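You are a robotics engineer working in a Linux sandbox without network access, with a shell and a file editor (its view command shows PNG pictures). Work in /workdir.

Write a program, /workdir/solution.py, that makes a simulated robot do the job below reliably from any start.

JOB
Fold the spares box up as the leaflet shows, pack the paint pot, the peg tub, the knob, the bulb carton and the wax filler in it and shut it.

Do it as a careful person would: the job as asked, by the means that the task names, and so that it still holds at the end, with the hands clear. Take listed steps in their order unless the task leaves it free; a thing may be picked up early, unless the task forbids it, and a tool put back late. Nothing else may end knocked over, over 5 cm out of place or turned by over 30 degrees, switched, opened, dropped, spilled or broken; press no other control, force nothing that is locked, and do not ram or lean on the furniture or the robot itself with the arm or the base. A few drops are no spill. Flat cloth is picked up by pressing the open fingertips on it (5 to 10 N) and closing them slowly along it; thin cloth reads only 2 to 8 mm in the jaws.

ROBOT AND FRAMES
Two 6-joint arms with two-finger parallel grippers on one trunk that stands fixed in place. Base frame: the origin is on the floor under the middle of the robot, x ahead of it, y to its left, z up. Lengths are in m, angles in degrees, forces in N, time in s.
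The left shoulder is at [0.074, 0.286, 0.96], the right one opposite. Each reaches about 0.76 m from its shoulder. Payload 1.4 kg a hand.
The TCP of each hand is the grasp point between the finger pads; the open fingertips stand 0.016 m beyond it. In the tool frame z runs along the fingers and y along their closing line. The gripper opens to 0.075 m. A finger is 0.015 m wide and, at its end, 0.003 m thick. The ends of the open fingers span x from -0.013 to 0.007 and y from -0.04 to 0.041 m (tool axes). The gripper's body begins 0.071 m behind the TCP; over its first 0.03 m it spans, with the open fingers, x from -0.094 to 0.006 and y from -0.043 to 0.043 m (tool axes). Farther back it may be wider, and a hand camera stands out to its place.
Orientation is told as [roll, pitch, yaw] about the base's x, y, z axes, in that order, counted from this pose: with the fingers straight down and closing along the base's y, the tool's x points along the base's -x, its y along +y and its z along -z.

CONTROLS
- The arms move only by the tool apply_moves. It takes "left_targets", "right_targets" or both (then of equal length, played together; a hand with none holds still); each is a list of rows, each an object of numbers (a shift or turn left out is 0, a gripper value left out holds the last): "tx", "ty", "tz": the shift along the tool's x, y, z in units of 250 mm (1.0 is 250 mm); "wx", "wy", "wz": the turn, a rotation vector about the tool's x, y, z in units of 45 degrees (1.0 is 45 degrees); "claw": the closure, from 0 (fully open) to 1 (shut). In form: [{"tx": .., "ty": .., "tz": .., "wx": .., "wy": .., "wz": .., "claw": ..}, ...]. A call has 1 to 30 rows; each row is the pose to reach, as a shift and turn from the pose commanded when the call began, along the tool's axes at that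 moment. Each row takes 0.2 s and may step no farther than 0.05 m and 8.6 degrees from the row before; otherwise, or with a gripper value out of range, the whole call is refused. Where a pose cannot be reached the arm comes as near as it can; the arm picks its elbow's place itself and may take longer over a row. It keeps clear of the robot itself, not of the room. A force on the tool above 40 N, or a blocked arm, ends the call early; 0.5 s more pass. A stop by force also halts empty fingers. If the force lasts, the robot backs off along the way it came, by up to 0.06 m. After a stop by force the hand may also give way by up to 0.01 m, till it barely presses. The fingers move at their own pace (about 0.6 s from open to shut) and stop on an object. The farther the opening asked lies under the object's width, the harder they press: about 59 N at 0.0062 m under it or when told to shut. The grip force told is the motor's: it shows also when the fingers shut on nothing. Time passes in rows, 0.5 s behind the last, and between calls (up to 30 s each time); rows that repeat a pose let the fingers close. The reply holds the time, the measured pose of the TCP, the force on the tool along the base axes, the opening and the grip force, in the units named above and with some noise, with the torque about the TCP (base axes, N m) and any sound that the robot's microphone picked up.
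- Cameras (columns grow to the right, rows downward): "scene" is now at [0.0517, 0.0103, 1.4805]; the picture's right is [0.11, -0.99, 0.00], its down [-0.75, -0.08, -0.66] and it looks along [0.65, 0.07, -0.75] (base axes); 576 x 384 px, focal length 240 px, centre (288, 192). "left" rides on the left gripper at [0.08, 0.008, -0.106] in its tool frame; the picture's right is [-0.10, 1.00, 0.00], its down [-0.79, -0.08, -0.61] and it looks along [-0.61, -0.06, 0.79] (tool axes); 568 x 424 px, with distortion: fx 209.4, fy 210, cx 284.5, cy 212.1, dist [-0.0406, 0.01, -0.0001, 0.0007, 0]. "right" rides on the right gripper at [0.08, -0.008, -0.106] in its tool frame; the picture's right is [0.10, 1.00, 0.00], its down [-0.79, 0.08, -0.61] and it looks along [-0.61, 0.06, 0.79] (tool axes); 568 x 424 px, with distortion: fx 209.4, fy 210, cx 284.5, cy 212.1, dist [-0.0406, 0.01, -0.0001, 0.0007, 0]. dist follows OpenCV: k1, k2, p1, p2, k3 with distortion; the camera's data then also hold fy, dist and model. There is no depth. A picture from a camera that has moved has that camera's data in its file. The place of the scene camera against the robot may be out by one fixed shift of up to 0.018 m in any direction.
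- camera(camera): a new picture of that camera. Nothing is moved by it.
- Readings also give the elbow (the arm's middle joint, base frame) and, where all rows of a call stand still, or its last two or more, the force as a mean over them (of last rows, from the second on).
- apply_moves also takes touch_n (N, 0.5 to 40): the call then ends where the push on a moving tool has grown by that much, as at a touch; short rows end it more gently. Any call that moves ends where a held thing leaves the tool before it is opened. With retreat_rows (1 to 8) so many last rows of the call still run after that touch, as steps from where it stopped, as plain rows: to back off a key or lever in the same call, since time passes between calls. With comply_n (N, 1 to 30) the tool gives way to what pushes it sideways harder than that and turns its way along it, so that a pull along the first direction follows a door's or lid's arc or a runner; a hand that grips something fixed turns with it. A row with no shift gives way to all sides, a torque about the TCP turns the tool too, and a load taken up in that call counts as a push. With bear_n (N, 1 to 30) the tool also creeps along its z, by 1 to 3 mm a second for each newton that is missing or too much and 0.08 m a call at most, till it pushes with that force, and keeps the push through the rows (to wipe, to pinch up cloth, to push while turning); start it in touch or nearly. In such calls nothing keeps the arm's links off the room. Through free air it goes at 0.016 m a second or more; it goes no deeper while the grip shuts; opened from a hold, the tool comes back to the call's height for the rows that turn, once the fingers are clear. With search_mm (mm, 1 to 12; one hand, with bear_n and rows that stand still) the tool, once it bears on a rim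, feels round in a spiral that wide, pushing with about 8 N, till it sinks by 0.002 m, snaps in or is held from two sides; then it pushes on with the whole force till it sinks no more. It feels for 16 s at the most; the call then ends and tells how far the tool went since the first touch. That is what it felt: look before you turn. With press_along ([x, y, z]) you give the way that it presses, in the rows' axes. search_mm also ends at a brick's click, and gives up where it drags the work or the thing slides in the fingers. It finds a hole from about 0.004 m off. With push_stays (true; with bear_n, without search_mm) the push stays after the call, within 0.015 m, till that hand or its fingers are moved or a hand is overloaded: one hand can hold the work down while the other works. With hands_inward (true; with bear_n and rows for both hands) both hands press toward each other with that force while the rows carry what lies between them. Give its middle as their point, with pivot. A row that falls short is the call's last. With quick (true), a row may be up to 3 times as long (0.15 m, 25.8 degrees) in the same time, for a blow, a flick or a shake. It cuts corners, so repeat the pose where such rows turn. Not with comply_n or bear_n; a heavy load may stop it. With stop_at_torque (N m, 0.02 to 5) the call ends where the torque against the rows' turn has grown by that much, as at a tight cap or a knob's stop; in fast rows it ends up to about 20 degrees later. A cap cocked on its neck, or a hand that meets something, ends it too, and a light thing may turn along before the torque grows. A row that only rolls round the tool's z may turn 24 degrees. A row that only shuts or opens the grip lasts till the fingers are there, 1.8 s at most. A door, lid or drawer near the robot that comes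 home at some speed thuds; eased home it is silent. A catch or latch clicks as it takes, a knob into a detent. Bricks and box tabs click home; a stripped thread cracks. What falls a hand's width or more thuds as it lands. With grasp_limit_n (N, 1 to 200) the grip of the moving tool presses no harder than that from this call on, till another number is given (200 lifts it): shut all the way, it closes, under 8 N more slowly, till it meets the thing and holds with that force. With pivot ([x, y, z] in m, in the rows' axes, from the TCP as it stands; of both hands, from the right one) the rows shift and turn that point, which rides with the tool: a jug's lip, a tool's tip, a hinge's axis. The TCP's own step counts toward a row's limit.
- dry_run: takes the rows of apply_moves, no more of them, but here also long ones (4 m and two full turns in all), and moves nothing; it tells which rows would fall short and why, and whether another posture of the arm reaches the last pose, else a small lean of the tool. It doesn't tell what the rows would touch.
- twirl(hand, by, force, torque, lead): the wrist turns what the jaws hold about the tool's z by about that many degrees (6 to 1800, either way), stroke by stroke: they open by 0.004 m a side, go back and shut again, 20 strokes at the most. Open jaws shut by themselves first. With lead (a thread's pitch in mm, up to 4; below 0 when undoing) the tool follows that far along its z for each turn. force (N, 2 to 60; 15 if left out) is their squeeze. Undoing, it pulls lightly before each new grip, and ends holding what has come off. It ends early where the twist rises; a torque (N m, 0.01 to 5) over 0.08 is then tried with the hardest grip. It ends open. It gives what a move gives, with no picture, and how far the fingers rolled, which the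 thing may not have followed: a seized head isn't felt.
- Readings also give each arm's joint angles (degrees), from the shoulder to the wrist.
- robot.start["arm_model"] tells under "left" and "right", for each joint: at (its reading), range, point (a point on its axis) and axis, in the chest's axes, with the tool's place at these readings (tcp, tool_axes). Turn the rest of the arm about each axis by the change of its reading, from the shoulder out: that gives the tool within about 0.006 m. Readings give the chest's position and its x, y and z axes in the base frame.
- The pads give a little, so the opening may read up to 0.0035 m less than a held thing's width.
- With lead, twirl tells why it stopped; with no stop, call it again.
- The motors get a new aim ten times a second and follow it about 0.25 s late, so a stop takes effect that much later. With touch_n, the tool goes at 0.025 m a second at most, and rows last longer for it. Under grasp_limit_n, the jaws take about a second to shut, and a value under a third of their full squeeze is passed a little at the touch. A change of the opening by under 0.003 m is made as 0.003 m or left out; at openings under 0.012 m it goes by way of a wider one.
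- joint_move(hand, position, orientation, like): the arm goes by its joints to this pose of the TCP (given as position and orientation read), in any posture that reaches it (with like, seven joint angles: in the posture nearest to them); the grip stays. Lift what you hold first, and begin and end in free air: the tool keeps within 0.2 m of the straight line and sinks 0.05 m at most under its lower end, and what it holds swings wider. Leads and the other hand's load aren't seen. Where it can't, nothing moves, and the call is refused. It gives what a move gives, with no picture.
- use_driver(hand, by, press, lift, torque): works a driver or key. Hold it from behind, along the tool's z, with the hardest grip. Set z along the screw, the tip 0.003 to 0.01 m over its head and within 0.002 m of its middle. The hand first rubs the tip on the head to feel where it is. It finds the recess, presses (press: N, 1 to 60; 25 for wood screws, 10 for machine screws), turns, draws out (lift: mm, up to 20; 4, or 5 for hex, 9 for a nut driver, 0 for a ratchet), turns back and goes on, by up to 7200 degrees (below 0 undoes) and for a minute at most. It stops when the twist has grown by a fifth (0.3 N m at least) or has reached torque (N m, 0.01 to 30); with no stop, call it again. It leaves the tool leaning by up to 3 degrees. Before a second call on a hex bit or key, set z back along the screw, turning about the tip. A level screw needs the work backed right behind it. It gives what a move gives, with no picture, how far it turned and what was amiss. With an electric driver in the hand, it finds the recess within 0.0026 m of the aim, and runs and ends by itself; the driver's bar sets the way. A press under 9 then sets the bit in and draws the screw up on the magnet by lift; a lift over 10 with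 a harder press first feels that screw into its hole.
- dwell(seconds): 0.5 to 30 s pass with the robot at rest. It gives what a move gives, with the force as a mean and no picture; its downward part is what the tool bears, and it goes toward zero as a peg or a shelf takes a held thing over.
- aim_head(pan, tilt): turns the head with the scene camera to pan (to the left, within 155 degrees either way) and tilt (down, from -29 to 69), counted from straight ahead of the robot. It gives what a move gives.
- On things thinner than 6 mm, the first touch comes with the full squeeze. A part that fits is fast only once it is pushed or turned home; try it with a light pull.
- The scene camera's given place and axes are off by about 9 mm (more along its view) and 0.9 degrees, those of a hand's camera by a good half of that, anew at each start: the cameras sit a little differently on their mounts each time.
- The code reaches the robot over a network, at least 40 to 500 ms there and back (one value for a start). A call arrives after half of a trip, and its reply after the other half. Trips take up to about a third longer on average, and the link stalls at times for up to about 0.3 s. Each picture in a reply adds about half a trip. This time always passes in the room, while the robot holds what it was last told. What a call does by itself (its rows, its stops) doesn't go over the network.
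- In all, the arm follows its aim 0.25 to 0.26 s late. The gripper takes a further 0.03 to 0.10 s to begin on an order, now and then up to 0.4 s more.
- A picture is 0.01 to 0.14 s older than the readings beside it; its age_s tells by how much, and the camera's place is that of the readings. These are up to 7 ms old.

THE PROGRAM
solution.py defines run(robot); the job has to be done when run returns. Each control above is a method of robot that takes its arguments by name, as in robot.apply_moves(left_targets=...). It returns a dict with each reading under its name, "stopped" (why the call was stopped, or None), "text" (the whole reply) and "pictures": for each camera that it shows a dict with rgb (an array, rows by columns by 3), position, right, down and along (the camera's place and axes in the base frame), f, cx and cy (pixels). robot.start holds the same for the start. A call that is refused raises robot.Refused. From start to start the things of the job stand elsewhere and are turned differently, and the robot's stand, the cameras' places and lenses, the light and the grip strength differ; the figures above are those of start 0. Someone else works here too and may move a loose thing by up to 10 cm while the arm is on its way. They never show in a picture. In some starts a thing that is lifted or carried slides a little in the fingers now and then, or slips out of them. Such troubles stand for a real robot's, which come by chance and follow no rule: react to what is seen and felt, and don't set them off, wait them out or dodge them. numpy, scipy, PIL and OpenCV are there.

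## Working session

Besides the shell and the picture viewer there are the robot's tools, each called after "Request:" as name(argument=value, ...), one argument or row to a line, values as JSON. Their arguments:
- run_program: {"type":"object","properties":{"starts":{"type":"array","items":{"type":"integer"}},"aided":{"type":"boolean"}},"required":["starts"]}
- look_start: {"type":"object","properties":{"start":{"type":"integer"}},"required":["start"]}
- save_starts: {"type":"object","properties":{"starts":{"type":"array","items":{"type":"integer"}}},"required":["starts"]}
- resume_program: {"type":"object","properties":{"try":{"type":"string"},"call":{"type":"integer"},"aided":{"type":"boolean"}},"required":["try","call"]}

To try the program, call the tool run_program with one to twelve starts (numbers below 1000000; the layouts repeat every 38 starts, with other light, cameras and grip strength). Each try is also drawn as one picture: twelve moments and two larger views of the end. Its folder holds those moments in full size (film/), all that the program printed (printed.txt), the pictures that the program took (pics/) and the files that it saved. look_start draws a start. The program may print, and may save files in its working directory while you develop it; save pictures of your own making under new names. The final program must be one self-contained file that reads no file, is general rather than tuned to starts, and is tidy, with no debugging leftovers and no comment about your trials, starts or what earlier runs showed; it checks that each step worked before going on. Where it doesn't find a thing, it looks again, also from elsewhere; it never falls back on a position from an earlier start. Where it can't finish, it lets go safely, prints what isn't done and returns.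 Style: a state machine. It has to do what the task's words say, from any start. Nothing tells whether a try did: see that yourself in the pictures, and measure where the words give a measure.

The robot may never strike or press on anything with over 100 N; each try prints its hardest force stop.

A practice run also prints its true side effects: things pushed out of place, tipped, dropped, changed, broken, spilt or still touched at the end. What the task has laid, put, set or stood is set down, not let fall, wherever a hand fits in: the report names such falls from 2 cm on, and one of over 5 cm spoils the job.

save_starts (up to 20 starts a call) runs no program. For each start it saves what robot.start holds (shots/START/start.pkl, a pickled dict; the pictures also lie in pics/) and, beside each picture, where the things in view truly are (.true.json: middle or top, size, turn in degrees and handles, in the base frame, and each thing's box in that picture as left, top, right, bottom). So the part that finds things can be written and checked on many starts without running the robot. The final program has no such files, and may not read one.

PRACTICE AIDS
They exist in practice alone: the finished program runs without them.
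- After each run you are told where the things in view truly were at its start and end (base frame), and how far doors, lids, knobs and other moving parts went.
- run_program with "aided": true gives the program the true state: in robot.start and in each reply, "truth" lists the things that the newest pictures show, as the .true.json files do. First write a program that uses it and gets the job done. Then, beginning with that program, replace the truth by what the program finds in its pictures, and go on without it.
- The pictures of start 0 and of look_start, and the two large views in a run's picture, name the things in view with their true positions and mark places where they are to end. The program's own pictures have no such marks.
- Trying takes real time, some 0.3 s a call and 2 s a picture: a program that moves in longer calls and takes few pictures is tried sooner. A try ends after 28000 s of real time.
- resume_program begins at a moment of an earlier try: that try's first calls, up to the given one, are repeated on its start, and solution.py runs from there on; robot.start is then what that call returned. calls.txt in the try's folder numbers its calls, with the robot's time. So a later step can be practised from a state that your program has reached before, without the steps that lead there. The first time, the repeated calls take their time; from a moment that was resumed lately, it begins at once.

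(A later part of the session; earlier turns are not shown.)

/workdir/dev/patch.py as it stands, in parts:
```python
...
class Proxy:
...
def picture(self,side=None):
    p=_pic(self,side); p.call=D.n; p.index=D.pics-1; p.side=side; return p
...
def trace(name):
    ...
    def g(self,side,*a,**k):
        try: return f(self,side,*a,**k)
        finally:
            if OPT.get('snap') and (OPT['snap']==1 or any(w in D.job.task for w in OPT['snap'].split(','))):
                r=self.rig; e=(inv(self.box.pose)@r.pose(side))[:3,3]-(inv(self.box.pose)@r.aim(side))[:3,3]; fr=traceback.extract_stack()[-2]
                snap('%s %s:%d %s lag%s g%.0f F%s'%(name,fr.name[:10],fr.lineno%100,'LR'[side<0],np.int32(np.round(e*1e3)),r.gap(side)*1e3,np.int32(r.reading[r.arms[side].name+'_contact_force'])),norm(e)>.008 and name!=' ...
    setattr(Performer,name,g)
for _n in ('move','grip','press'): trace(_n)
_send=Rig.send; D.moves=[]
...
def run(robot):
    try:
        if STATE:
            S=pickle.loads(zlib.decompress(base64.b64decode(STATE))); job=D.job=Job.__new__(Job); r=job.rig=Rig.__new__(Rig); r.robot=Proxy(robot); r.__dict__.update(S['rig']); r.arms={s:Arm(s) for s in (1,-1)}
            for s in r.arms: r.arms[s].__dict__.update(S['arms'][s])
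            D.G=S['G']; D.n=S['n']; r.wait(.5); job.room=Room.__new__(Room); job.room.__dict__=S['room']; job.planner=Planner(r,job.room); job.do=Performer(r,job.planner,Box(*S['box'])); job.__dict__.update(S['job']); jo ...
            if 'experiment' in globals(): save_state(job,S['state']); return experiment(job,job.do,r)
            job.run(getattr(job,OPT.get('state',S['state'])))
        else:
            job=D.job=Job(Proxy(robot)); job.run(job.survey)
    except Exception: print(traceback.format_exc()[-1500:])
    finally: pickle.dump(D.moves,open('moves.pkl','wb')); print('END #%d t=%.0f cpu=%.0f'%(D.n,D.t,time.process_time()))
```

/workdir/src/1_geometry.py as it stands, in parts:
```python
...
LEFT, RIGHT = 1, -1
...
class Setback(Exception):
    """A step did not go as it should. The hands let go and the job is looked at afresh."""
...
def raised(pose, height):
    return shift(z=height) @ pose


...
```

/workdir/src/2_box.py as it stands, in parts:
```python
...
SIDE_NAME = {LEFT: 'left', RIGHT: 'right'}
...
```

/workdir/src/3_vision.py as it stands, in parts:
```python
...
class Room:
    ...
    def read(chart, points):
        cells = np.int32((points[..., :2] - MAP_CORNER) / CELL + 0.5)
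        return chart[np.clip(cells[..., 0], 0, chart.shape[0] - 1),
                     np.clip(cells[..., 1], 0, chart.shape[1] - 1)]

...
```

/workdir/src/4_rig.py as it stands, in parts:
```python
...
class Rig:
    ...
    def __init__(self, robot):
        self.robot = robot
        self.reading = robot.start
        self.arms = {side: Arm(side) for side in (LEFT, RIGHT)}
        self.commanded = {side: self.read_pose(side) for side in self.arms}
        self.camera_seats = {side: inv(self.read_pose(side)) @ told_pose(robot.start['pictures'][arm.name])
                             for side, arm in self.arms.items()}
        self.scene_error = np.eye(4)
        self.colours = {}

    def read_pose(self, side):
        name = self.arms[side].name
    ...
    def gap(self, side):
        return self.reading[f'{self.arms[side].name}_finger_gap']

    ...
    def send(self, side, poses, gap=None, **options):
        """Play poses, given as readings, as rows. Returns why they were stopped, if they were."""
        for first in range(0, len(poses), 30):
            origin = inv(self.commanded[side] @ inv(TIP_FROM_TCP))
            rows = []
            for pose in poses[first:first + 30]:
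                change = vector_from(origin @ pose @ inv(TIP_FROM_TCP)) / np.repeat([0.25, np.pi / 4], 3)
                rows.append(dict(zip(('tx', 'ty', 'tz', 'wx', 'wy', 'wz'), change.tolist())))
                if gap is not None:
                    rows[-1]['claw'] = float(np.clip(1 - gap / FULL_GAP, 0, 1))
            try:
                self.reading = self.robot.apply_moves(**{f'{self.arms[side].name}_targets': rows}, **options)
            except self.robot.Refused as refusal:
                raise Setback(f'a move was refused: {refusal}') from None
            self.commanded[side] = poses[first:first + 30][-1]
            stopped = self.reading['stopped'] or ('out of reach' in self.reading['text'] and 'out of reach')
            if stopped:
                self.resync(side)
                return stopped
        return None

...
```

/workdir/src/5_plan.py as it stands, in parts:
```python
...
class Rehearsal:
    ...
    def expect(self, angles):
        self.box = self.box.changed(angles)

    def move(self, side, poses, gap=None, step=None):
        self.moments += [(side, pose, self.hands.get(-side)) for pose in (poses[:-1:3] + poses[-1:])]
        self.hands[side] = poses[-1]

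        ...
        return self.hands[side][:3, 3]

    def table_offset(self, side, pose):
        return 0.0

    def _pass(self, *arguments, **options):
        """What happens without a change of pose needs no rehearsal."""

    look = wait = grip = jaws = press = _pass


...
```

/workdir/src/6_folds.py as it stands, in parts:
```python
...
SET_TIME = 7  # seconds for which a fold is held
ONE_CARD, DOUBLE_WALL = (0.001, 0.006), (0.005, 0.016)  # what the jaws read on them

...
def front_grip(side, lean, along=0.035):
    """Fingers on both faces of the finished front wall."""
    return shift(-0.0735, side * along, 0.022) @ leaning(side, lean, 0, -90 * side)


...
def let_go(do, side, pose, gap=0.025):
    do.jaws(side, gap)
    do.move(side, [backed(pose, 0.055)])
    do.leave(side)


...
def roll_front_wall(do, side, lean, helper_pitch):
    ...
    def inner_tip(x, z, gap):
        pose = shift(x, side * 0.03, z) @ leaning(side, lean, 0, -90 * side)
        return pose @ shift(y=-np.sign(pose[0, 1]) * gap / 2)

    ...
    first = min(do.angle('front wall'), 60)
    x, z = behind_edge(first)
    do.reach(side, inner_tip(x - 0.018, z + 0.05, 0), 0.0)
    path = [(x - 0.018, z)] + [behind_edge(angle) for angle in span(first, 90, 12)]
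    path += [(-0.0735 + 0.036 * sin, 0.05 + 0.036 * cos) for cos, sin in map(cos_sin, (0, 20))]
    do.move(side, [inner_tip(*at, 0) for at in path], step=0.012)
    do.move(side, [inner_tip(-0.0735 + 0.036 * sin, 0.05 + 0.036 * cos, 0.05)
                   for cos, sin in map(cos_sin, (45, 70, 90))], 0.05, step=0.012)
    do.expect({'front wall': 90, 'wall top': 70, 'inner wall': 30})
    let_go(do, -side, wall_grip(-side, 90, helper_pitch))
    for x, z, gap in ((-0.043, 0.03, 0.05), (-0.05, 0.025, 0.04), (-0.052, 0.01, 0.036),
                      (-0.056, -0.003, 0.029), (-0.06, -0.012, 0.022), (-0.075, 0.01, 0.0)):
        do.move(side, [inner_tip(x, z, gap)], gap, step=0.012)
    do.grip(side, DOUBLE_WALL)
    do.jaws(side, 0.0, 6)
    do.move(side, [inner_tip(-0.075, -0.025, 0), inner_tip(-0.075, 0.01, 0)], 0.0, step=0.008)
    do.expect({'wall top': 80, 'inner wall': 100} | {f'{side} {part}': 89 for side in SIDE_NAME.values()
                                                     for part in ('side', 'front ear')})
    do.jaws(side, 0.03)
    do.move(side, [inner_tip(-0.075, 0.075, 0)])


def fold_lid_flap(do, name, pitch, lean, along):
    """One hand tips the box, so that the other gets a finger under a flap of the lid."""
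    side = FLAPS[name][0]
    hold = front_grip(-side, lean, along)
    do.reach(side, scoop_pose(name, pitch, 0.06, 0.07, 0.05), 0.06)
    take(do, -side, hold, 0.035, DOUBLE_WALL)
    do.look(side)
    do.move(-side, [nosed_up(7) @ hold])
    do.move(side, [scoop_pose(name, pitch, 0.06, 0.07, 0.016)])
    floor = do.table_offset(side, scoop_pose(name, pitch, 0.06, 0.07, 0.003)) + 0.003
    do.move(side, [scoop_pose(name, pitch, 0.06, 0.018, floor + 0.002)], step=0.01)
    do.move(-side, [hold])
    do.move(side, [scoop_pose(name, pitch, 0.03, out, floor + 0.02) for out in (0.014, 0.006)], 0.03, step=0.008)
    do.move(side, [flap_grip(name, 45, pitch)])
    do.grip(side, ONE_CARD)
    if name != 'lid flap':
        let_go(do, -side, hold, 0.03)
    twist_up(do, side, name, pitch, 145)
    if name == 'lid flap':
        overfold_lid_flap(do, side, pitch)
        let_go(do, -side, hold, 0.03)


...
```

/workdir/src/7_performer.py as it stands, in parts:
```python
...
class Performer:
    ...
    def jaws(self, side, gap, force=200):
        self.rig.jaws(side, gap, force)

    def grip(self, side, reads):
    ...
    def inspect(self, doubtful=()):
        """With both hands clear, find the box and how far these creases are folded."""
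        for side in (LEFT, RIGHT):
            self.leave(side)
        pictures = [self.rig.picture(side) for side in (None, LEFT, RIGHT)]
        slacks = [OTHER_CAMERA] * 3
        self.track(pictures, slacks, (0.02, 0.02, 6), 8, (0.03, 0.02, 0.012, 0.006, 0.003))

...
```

Request:
resume_program(
  try="063_start14",
  call=428,
  aided=true,
)

```text
start 14: the program ran to its end; ended at 576 s after 20 calls; force stops 0; side effects: none; picture: runs/064_start14/film.png
truly, at the start (base frame, m): spares box middle [0.395, 0.037, 0.741], turned -74.0 degrees; paint pot middle [0.708, -0.201, 0.77], turned -90.0 degrees; spares box inside top [0.396, 0.037, 0.743], turned -74.0 degrees; peg tub middle [0.686, -0.285, 0.765], turned -90.0 degrees; knob middle [0.621, -0.201, 0.766], turned -90.0 degrees; bulb carton middle [0.591, -0.283, 0.768], turned -82.0 degrees; wax filler middle [0.518, -0.221, 0.762], turned -95.0 degrees; spares box wall top middle [0.272, 0.002, 0.741], turned to -0.0 degrees (shut 90.0, open 0.0); spares box front wall middle [0.298, 0.009, 0.741], turned to -0.0 degrees (shut 90.0, open 0.0); spares box inner wall middle [0.247, -0.006, 0.741], turned to 0.0 degrees (shut 90.0, open 0.0); spares box left front ear middle [0.26, 0.133, 0.741], turned to -0.0 degrees (shut 90.0, open 0.0); spares box right front ear middle [0.332, -0.116, 0.741], turned to -0.0 degrees (shut 90.0, open 0.0); spares box left side middle [0.358, 0.162, 0.741], turned to 0.0 degrees (shut 90.0, open 0.0); spares box right side middle [0.431, -0.088, 0.741], turned to 0.0 degrees (shut 90.0, open 0.0); spares box back wall middle [0.491, 0.065, 0.741], turned to -0.0 degrees (shut 90.0, open 0.0); spares box left back ear middle [0.454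, 0.189, 0.741], turned to 0.0 degrees (shut 90.0, open 0.0)
truly, at the end (base frame, m): spares box middle [0.425, 0.081, 0.742], turned -91.0 degrees; paint pot middle [0.708, -0.201, 0.77], turned -90.0 degrees; spares box inside top [0.427, 0.081, 0.743], turned -91.0 degrees; peg tub middle [0.686, -0.285, 0.765], turned -90.0 degrees; knob middle [0.621, -0.201, 0.766], turned -90.0 degrees; bulb carton middle [0.591, -0.283, 0.768], turned -82.0 degrees; wax filler middle [0.518, -0.221, 0.762], turned -95.0 degrees; spares box wall top middle [0.352, 0.082, 0.79], turned to 70.3 degrees (shut 90.0, open 0.0); spares box inner wall middle [0.356, 0.082, 0.768], turned to 107.2 degrees (shut 90.0, open 0.0); spares box front wall middle [0.348, 0.082, 0.765], turned to 89.6 degrees (shut 90.0, open 0.0); spares box right side middle [0.424, -0.026, 0.765], turned to 88.3 degrees (shut 90.0, open 0.0); spares box left side middle [0.426, 0.189, 0.765], turned to 88.3 degrees (shut 90.0, open 0.0); spares box right back ear middle [0.501, 0.0, 0.766], turned to 81.5 degrees (shut 90.0, open 0.0); spares box left back ear middle [0.503, 0.162, 0.766], turned to 81.2 degrees (shut 90.0, open 0.0); spares box back wall middle [0.525, 0.08, 0.742], turned to 0.0 degrees (shut 90.0, open 0.0); spares box lid middle [0.62, 0.08, 0.742], turned to -0.0 degrees (shut 90.0, open 0.0)
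truly, parts that move: spares box wall top turns from 90 (shut) to 0 (open) degrees: -0 at the start, -0 to 89 on the way, 70.3 at the end; spares box front wall turns from 90 (shut) to 0 (open) degrees: -0 at the start, -0 to 89.8 on the way, 89.6 at the end; spares box inner wall turns from 90 (shut) to 0 (open) degrees: 0 at the start, 0 to 108.7 on the way, 107.2 at the end; spares box left front ear turns from 90 (shut) to 0 (open) degrees: -0 at the start, -0 to -0 on the way, -0 at the end; spares box right front ear turns from 90 (shut) to 0 (open) degrees: -0 at the start, -0 to 89.9 on the way, 89.6 at the end; spares box left side turns from 90 (shut) to 0 (open) degrees: 0 at the start, 0 to 89.6 on the way, 88.3 at the end; spares box right side turns from 90 (shut) to 0 (open) degrees: 0 at the start, 0 to 89.6 on the way, 88.3 at the end; spares box back wall turns from 90 (shut) to 0 (open) degrees: -0 at the start, -0 to 0.3 on the way, 0 at the end
```

```bash
cd /workdir; dev/lg 064 | cut -c1-170 | head -120
```

```text
--- runs/064_start14
  #431 up g30.5 F[-1.6, 0.0, -1.3] tip[-76. -31.  68.] (0.432 0.075 0.2)  WT=70 IW=109 FW=90 RFE=90 RS=88 LS=88 RBE=82 LBE=81
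  #434 above g0.0 F[-3.6, -4.2, 0.0] tip[-72.   0.  55.]   
  #436 3 g0.0 F[-1.1, 0.1, 3.8] tip[-72.  -0.  52.]   
  #438 6 g0.0 F[2.3, 4.2, 7.2] tip[-72.  -0.  51.]   
  #440 10 g0.0 F[-0.8, -1.9, 11.7] tip[-74.  -0.  50.]   
  #442 15 g0.0 F[1.3, 2.5, 15.3] tip[-74.  -0.  49.]   
  #444 20 g0.0 F[-0.1, 0.3, 19.9] tip[-74.  -1.  48.]   
  #446 26 g0.0 F[-1.1, -1.1, 24.9] tip[-77.  -3.  45.]   
  #448 off g0.0 F[-0.7, -1.9, -0.9] tip[-74.  -2.  71.]   
END #448 t=576 cpu=1
```

```bash
cd /workdir; python3 - <<'E'
s=open('src/6_folds.py').read()
a=s.index("    for x, z, gap in ((-0.043, 0.03, 0.05)"); b=s.index("def fold_lid_flap")
s=s[:a]+'''    for x, z, gap in ((-0.043, 0.03, 0.05), (-0.05, 0.025, 0.04), (-0.052, 0.01, 0.036),
                      (-0.056, -0.003, 0.029), (-0.06, -0.008, 0.022), (-0.062, 0.015, 0.02)):
        do.move(side, [inner_tip(x, z, gap)], gap, step=0.012)
    click_inner_wall(do, side, lean)


def click_inner_wall(do, side, lean):
    """Pinch the double wall, and let the pads slide down it: they drag the tabs into their slots."""
    high = front_grip(side, lean, 0.03)
    for squeeze in (11, 16, 22, 22):
        do.move(side, [high])
        if do.jaws(side, 0.0) < DOUBLE_WALL[1]:
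            do.jaws(side, 0.0, squeeze)
            do.press(side, raised(high, -0.016), 1.2 * squeeze)
            if do.heard('click'):
                break
        do.jaws(side, 0.0, 5)
    else:
        raise Setback('the tabs did not click home')
    do.move(side, [raised(high, -0.012)], step=0.008)
    do.expect({'front wall': 90, 'wall top': 80, 'inner wall': 100}
              | {f'{name} {part}': 89 for name in SIDE_NAME.values() for part in ('side', 'front ear')})
    let_go(do, side, high, 0.03)


'''+s[b:]
s=s.replace("DOUBLE_WALL = (0.001, 0.006), (0.005, 0.016)","DOUBLE_WALL = (0.001, 0.006), (0.005, 0.013)")
s=s.replace('''    do.expect({'front wall': 90, 'wall top': 70, 'inner wall': 30})
''','''    do.expect({'front wall': 90, 'wall top': 70, 'inner wall': 30})
    do.heard('')
''')
s=s.replace("    do.heard('')\n","")
open('src/6_folds.py','w').write(s)
s=open('src/5_plan.py').read()
s=s.replace('''    def _pass(self''','''    def jaws(self, side, gap, force=None):
        return gap

    def heard(self, sound):
        return True

    def press(self, side, pose, force):
        self.move(side, [pose])

    def _pass(self''').replace("look = wait = grip = jaws = press = _pass","look = wait = grip = _pass")
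open('src/5_plan.py','w').write(s)
s=open('src/7_performer.py').read()
s=s.replace('''        self.rig.jaws(side, gap, force)
''','''        return self.rig.jaws(side, gap, force)

    def heard(self, sound):
        """Whether there was such a sound since the hands last came clear."""
        return sound in self.rig.sounds
''')
s=s.replace('''        pictures = [self.rig.picture(side) for side in (None, LEFT, RIGHT)]
''','''        self.rig.sounds = ''
        pictures = [self.rig.picture(side) for side in (None, LEFT, RIGHT)]
''')
open('src/7_performer.py','w').write(s)
s=open('src/4_rig.py').read()
s=s.replace('''        self.colours = {}
''','''        self.colours = {}
        self.sounds = ''
''')
s=s.replace('''            self.commanded[side] = poses[first:first + 30][-1]
''','''            self.commanded[side] = poses[first:first + 30][-1]
            self.sounds += self.reading['text'].partition('heard:')[2].partition('\\n')[0]
''')
open('src/4_rig.py','w').write(s)
s=open('dev/patch.py').read()
s=s.replace("r.robot=Proxy(robot); r.__dict__","r.robot=Proxy(robot); r.sounds=''; r.__dict__")
s=s.replace("('move','grip','press')","('move','grip','press','jaws')").replace("name=='grip' and r.gap(side)>.004","name in('grip','jaws') and .004<r.gap(side)<.02")
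open('dev/patch.py','w').write(s)
E
dev/build truth=1 snap=1 setbacks=1 resume=062:378
```

```text
/workdir/runs/062_start14/state_378.pkl fold
```

Request:
resume_program(
  try="062_start14",
  call=378,
  aided=true,
)

```text
start 14: the program ran to its end; ended at 577 s after 69 calls; force stops 0; side effects: spares is still touched; spares front is still touched; spares inner is still touched; picture: runs/065_start14/film.png
truly, at the start (base frame, m): spares box middle [0.395, 0.037, 0.741], turned -74.0 degrees; paint pot middle [0.708, -0.201, 0.77], turned -90.0 degrees; spares box inside top [0.396, 0.037, 0.743], turned -74.0 degrees; peg tub middle [0.686, -0.285, 0.765], turned -90.0 degrees; knob middle [0.621, -0.201, 0.766], turned -90.0 degrees; bulb carton middle [0.591, -0.283, 0.768], turned -82.0 degrees; wax filler middle [0.518, -0.221, 0.762], turned -95.0 degrees; spares box wall top middle [0.272, 0.002, 0.741], turned to -0.0 degrees (shut 90.0, open 0.0); spares box front wall middle [0.298, 0.009, 0.741], turned to -0.0 degrees (shut 90.0, open 0.0); spares box inner wall middle [0.247, -0.006, 0.741], turned to 0.0 degrees (shut 90.0, open 0.0); spares box left front ear middle [0.26, 0.133, 0.741], turned to -0.0 degrees (shut 90.0, open 0.0); spares box right front ear middle [0.332, -0.116, 0.741], turned to -0.0 degrees (shut 90.0, open 0.0); spares box left side middle [0.358, 0.162, 0.741], turned to 0.0 degrees (shut 90.0, open 0.0); spares box right side middle [0.431, -0.088, 0.741], turned to 0.0 degrees (shut 90.0, open 0.0); spares box back wall middle [0.491, 0.065, 0.741], turned to -0.0 degrees (shut 90.0, open 0.0); spares box left back ear middle [0.454, 0.189, 0.741], turned to 0.0 degrees (shut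 90.0, open 0.0)
truly, at the end (base frame, m): spares box middle [0.418, 0.073, 0.741], turned -91.0 degrees; paint pot middle [0.708, -0.201, 0.77], turned -90.0 degrees; spares box inside top [0.42, 0.073, 0.743], turned -91.0 degrees; peg tub middle [0.686, -0.285, 0.765], turned -90.0 degrees; knob middle [0.621, -0.201, 0.766], turned -90.0 degrees; bulb carton middle [0.591, -0.283, 0.768], turned -82.0 degrees; wax filler middle [0.518, -0.221, 0.762], turned -95.0 degrees; spares box front wall middle [0.342, 0.074, 0.765], turned to 90.4 degrees (shut 90.0, open 0.0); spares box inner wall middle [0.348, 0.074, 0.767], turned to 108.3 degrees (shut 90.0, open 0.0); spares box wall top middle [0.345, 0.074, 0.79], turned to 71.9 degrees (shut 90.0, open 0.0); spares box right front ear middle [0.344, -0.004, 0.766], turned to 89.8 degrees (shut 90.0, open 0.0); spares box right side middle [0.417, -0.034, 0.765], turned to 88.4 degrees (shut 90.0, open 0.0); spares box left front ear middle [0.346, 0.152, 0.766], turned to 89.8 degrees (shut 90.0, open 0.0); spares box left side middle [0.419, 0.18, 0.765], turned to 88.4 degrees (shut 90.0, open 0.0); spares box right back ear middle [0.495, -0.009, 0.766], turned to 81.3 degrees (shut 90.0, open 0.0); spares box back wall middle [0.518, 0.072, 0.742], turned to 0.0 degrees (shut 90.0, open 0.0)
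truly, parts that move: spares box wall top turns from 90 (shut) to 0 (open) degrees: -0 at the start, -0 to 98 on the way, 71.9 at the end; spares box front wall turns from 90 (shut) to 0 (open) degrees: -0 at the start, -0 to 90.6 on the way, 90.4 at the end; spares box inner wall turns from 90 (shut) to 0 (open) degrees: 0 at the start, 0 to 112 on the way, 108.3 at the end; spares box left front ear turns from 90 (shut) to 0 (open) degrees: -0 at the start, -0 to 90.9 on the way, 89.8 at the end; spares box right front ear turns from 90 (shut) to 0 (open) degrees: -0 at the start, -0 to 104.4 on the way, 89.8 at the end; spares box left side turns from 90 (shut) to 0 (open) degrees: 0 at the start, 0 to 90 on the way, 88.4 at the end; spares box right side turns from 90 (shut) to 0 (open) degrees: 0 at the start, 0 to 91.7 on the way, 88.4 at the end; spares box back wall turns from 90 (shut) to 0 (open) degrees: -0 at the start, -1.3 to 2.6 on the way, 0 at the end
```

```bash
cd /workdir; dev/lg 065 8 | cut -c1-170 | head -120
```

```text
--- runs/065_start14
  #400 move roll_front:75 R lag[ 2  2 18] g50 F[0 0 6]   WT=80 RFE=104 RS=88
  #402 move roll_front:75 R lag[ 6  5 20] g40 F[0 0 6] (0.433 0.078 0.5)  WT=87 IW=11 RS=90
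  #404 move roll_front:75 R lag[ 6  4 29] g36 F[-1  0 10]   WT=94 IW=14 RFE=98
  #406 move roll_front:75 R lag[ 6  5 40] g30 F[-2 -2 13]   IW=21
  #407 apply_moves stopped in row 1 (right hand): the held thing left the tool; the commanded pose is now the measured one 
  #409 move roll_front:75 R lag[ 3  5 27] g21 F[-1 -1  8]   WT=98 IW=58 RFE=90
  #411 move roll_front:75 R lag[3 5 5] g21 F[0 1 2]   
  #415 jaws click_inne:84 R lag[7 5 5] g16 F[-1  0  3] (0.436 0.078 -0.3) tilt 3 WT=84 IW=82 BW=3
  #417 jaws click_inne:89 R lag[5 4 3] g16 F[ 0 -1  0]  tilt 1 
  #421 jaws click_inne:84 R lag[6 5 4] g13 F[-1  0  2]  tilt 2 WT=74 IW=97
  #423 jaws click_inne:85 R lag[6 5 4] g13 F[-1  0  1]  tilt 2 
  #425 press click_inne:86 R lag[36 48 64] g13 F[-1 -1 24]   BW=0
  #427 jaws click_inne:89 R lag[36 45 47] g15 F[ 1  2 17]   IW=99
  #429 move click_inne:83 R lag[-2 -3 -7] g15 F[ 2  3 -2] (0.426 0.072 0.2) tilt 2 
  #431 jaws click_inne:84 R lag[-3 -3 -7] g9 F[0 0 0]  tilt 1 WT=68 IW=112
  #433 jaws click_inne:85 R lag[-3 -3 -7] g9 F[0 0 0]  tilt 1 
  #435 press click_inne:86 R lag[37 54 63] g9 F[-1  0 25] (0.426 0.067 -0.1)  WT=70 IW=110
  #437 jaws click_inne:89 R lag[36 53 63] g9 F[ 0  0 23]   
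  #439 move click_inne:83 R lag[ -5  -7 -12] g9 F[ 0 -1 -1]  tilt 1 
  #441 jaws click_inne:84 R lag[ -5  -7 -12] g9 F[ 0  0 -1]  tilt 1 
  #443 jaws click_inne:85 R lag[ -5  -7 -12] g9 F[0 0 0]  tilt 1 
  #447 jaws click_inne:89 R lag[36 52 63] g9 F[ 0 -1 25]   
Setback: the tabs did not click home.
== give_up #447 t=577
Not done: inner wall.
END #447 t=577 cpu=1
```

```bash
cd /workdir && wc -l src/* dev/*
```

```text
   241 src/1_geometry.py
   123 src/2_box.py
   287 src/3_vision.py
    75 src/3b_spares.py
   203 src/4_rig.py
   222 src/5_plan.py
   311 src/6_folds.py
   106 src/7_performer.py
   148 src/9_job.py
    14 dev/build
    42 dev/collect.py
    32 dev/fake.py
     2 dev/lg
   228 dev/lib0.py
    19 dev/mont.py
    17 dev/off.py
   121 dev/patch.py
     9 dev/pic
    16 dev/rect.py
    66 dev/v0.py
  2282 total
```

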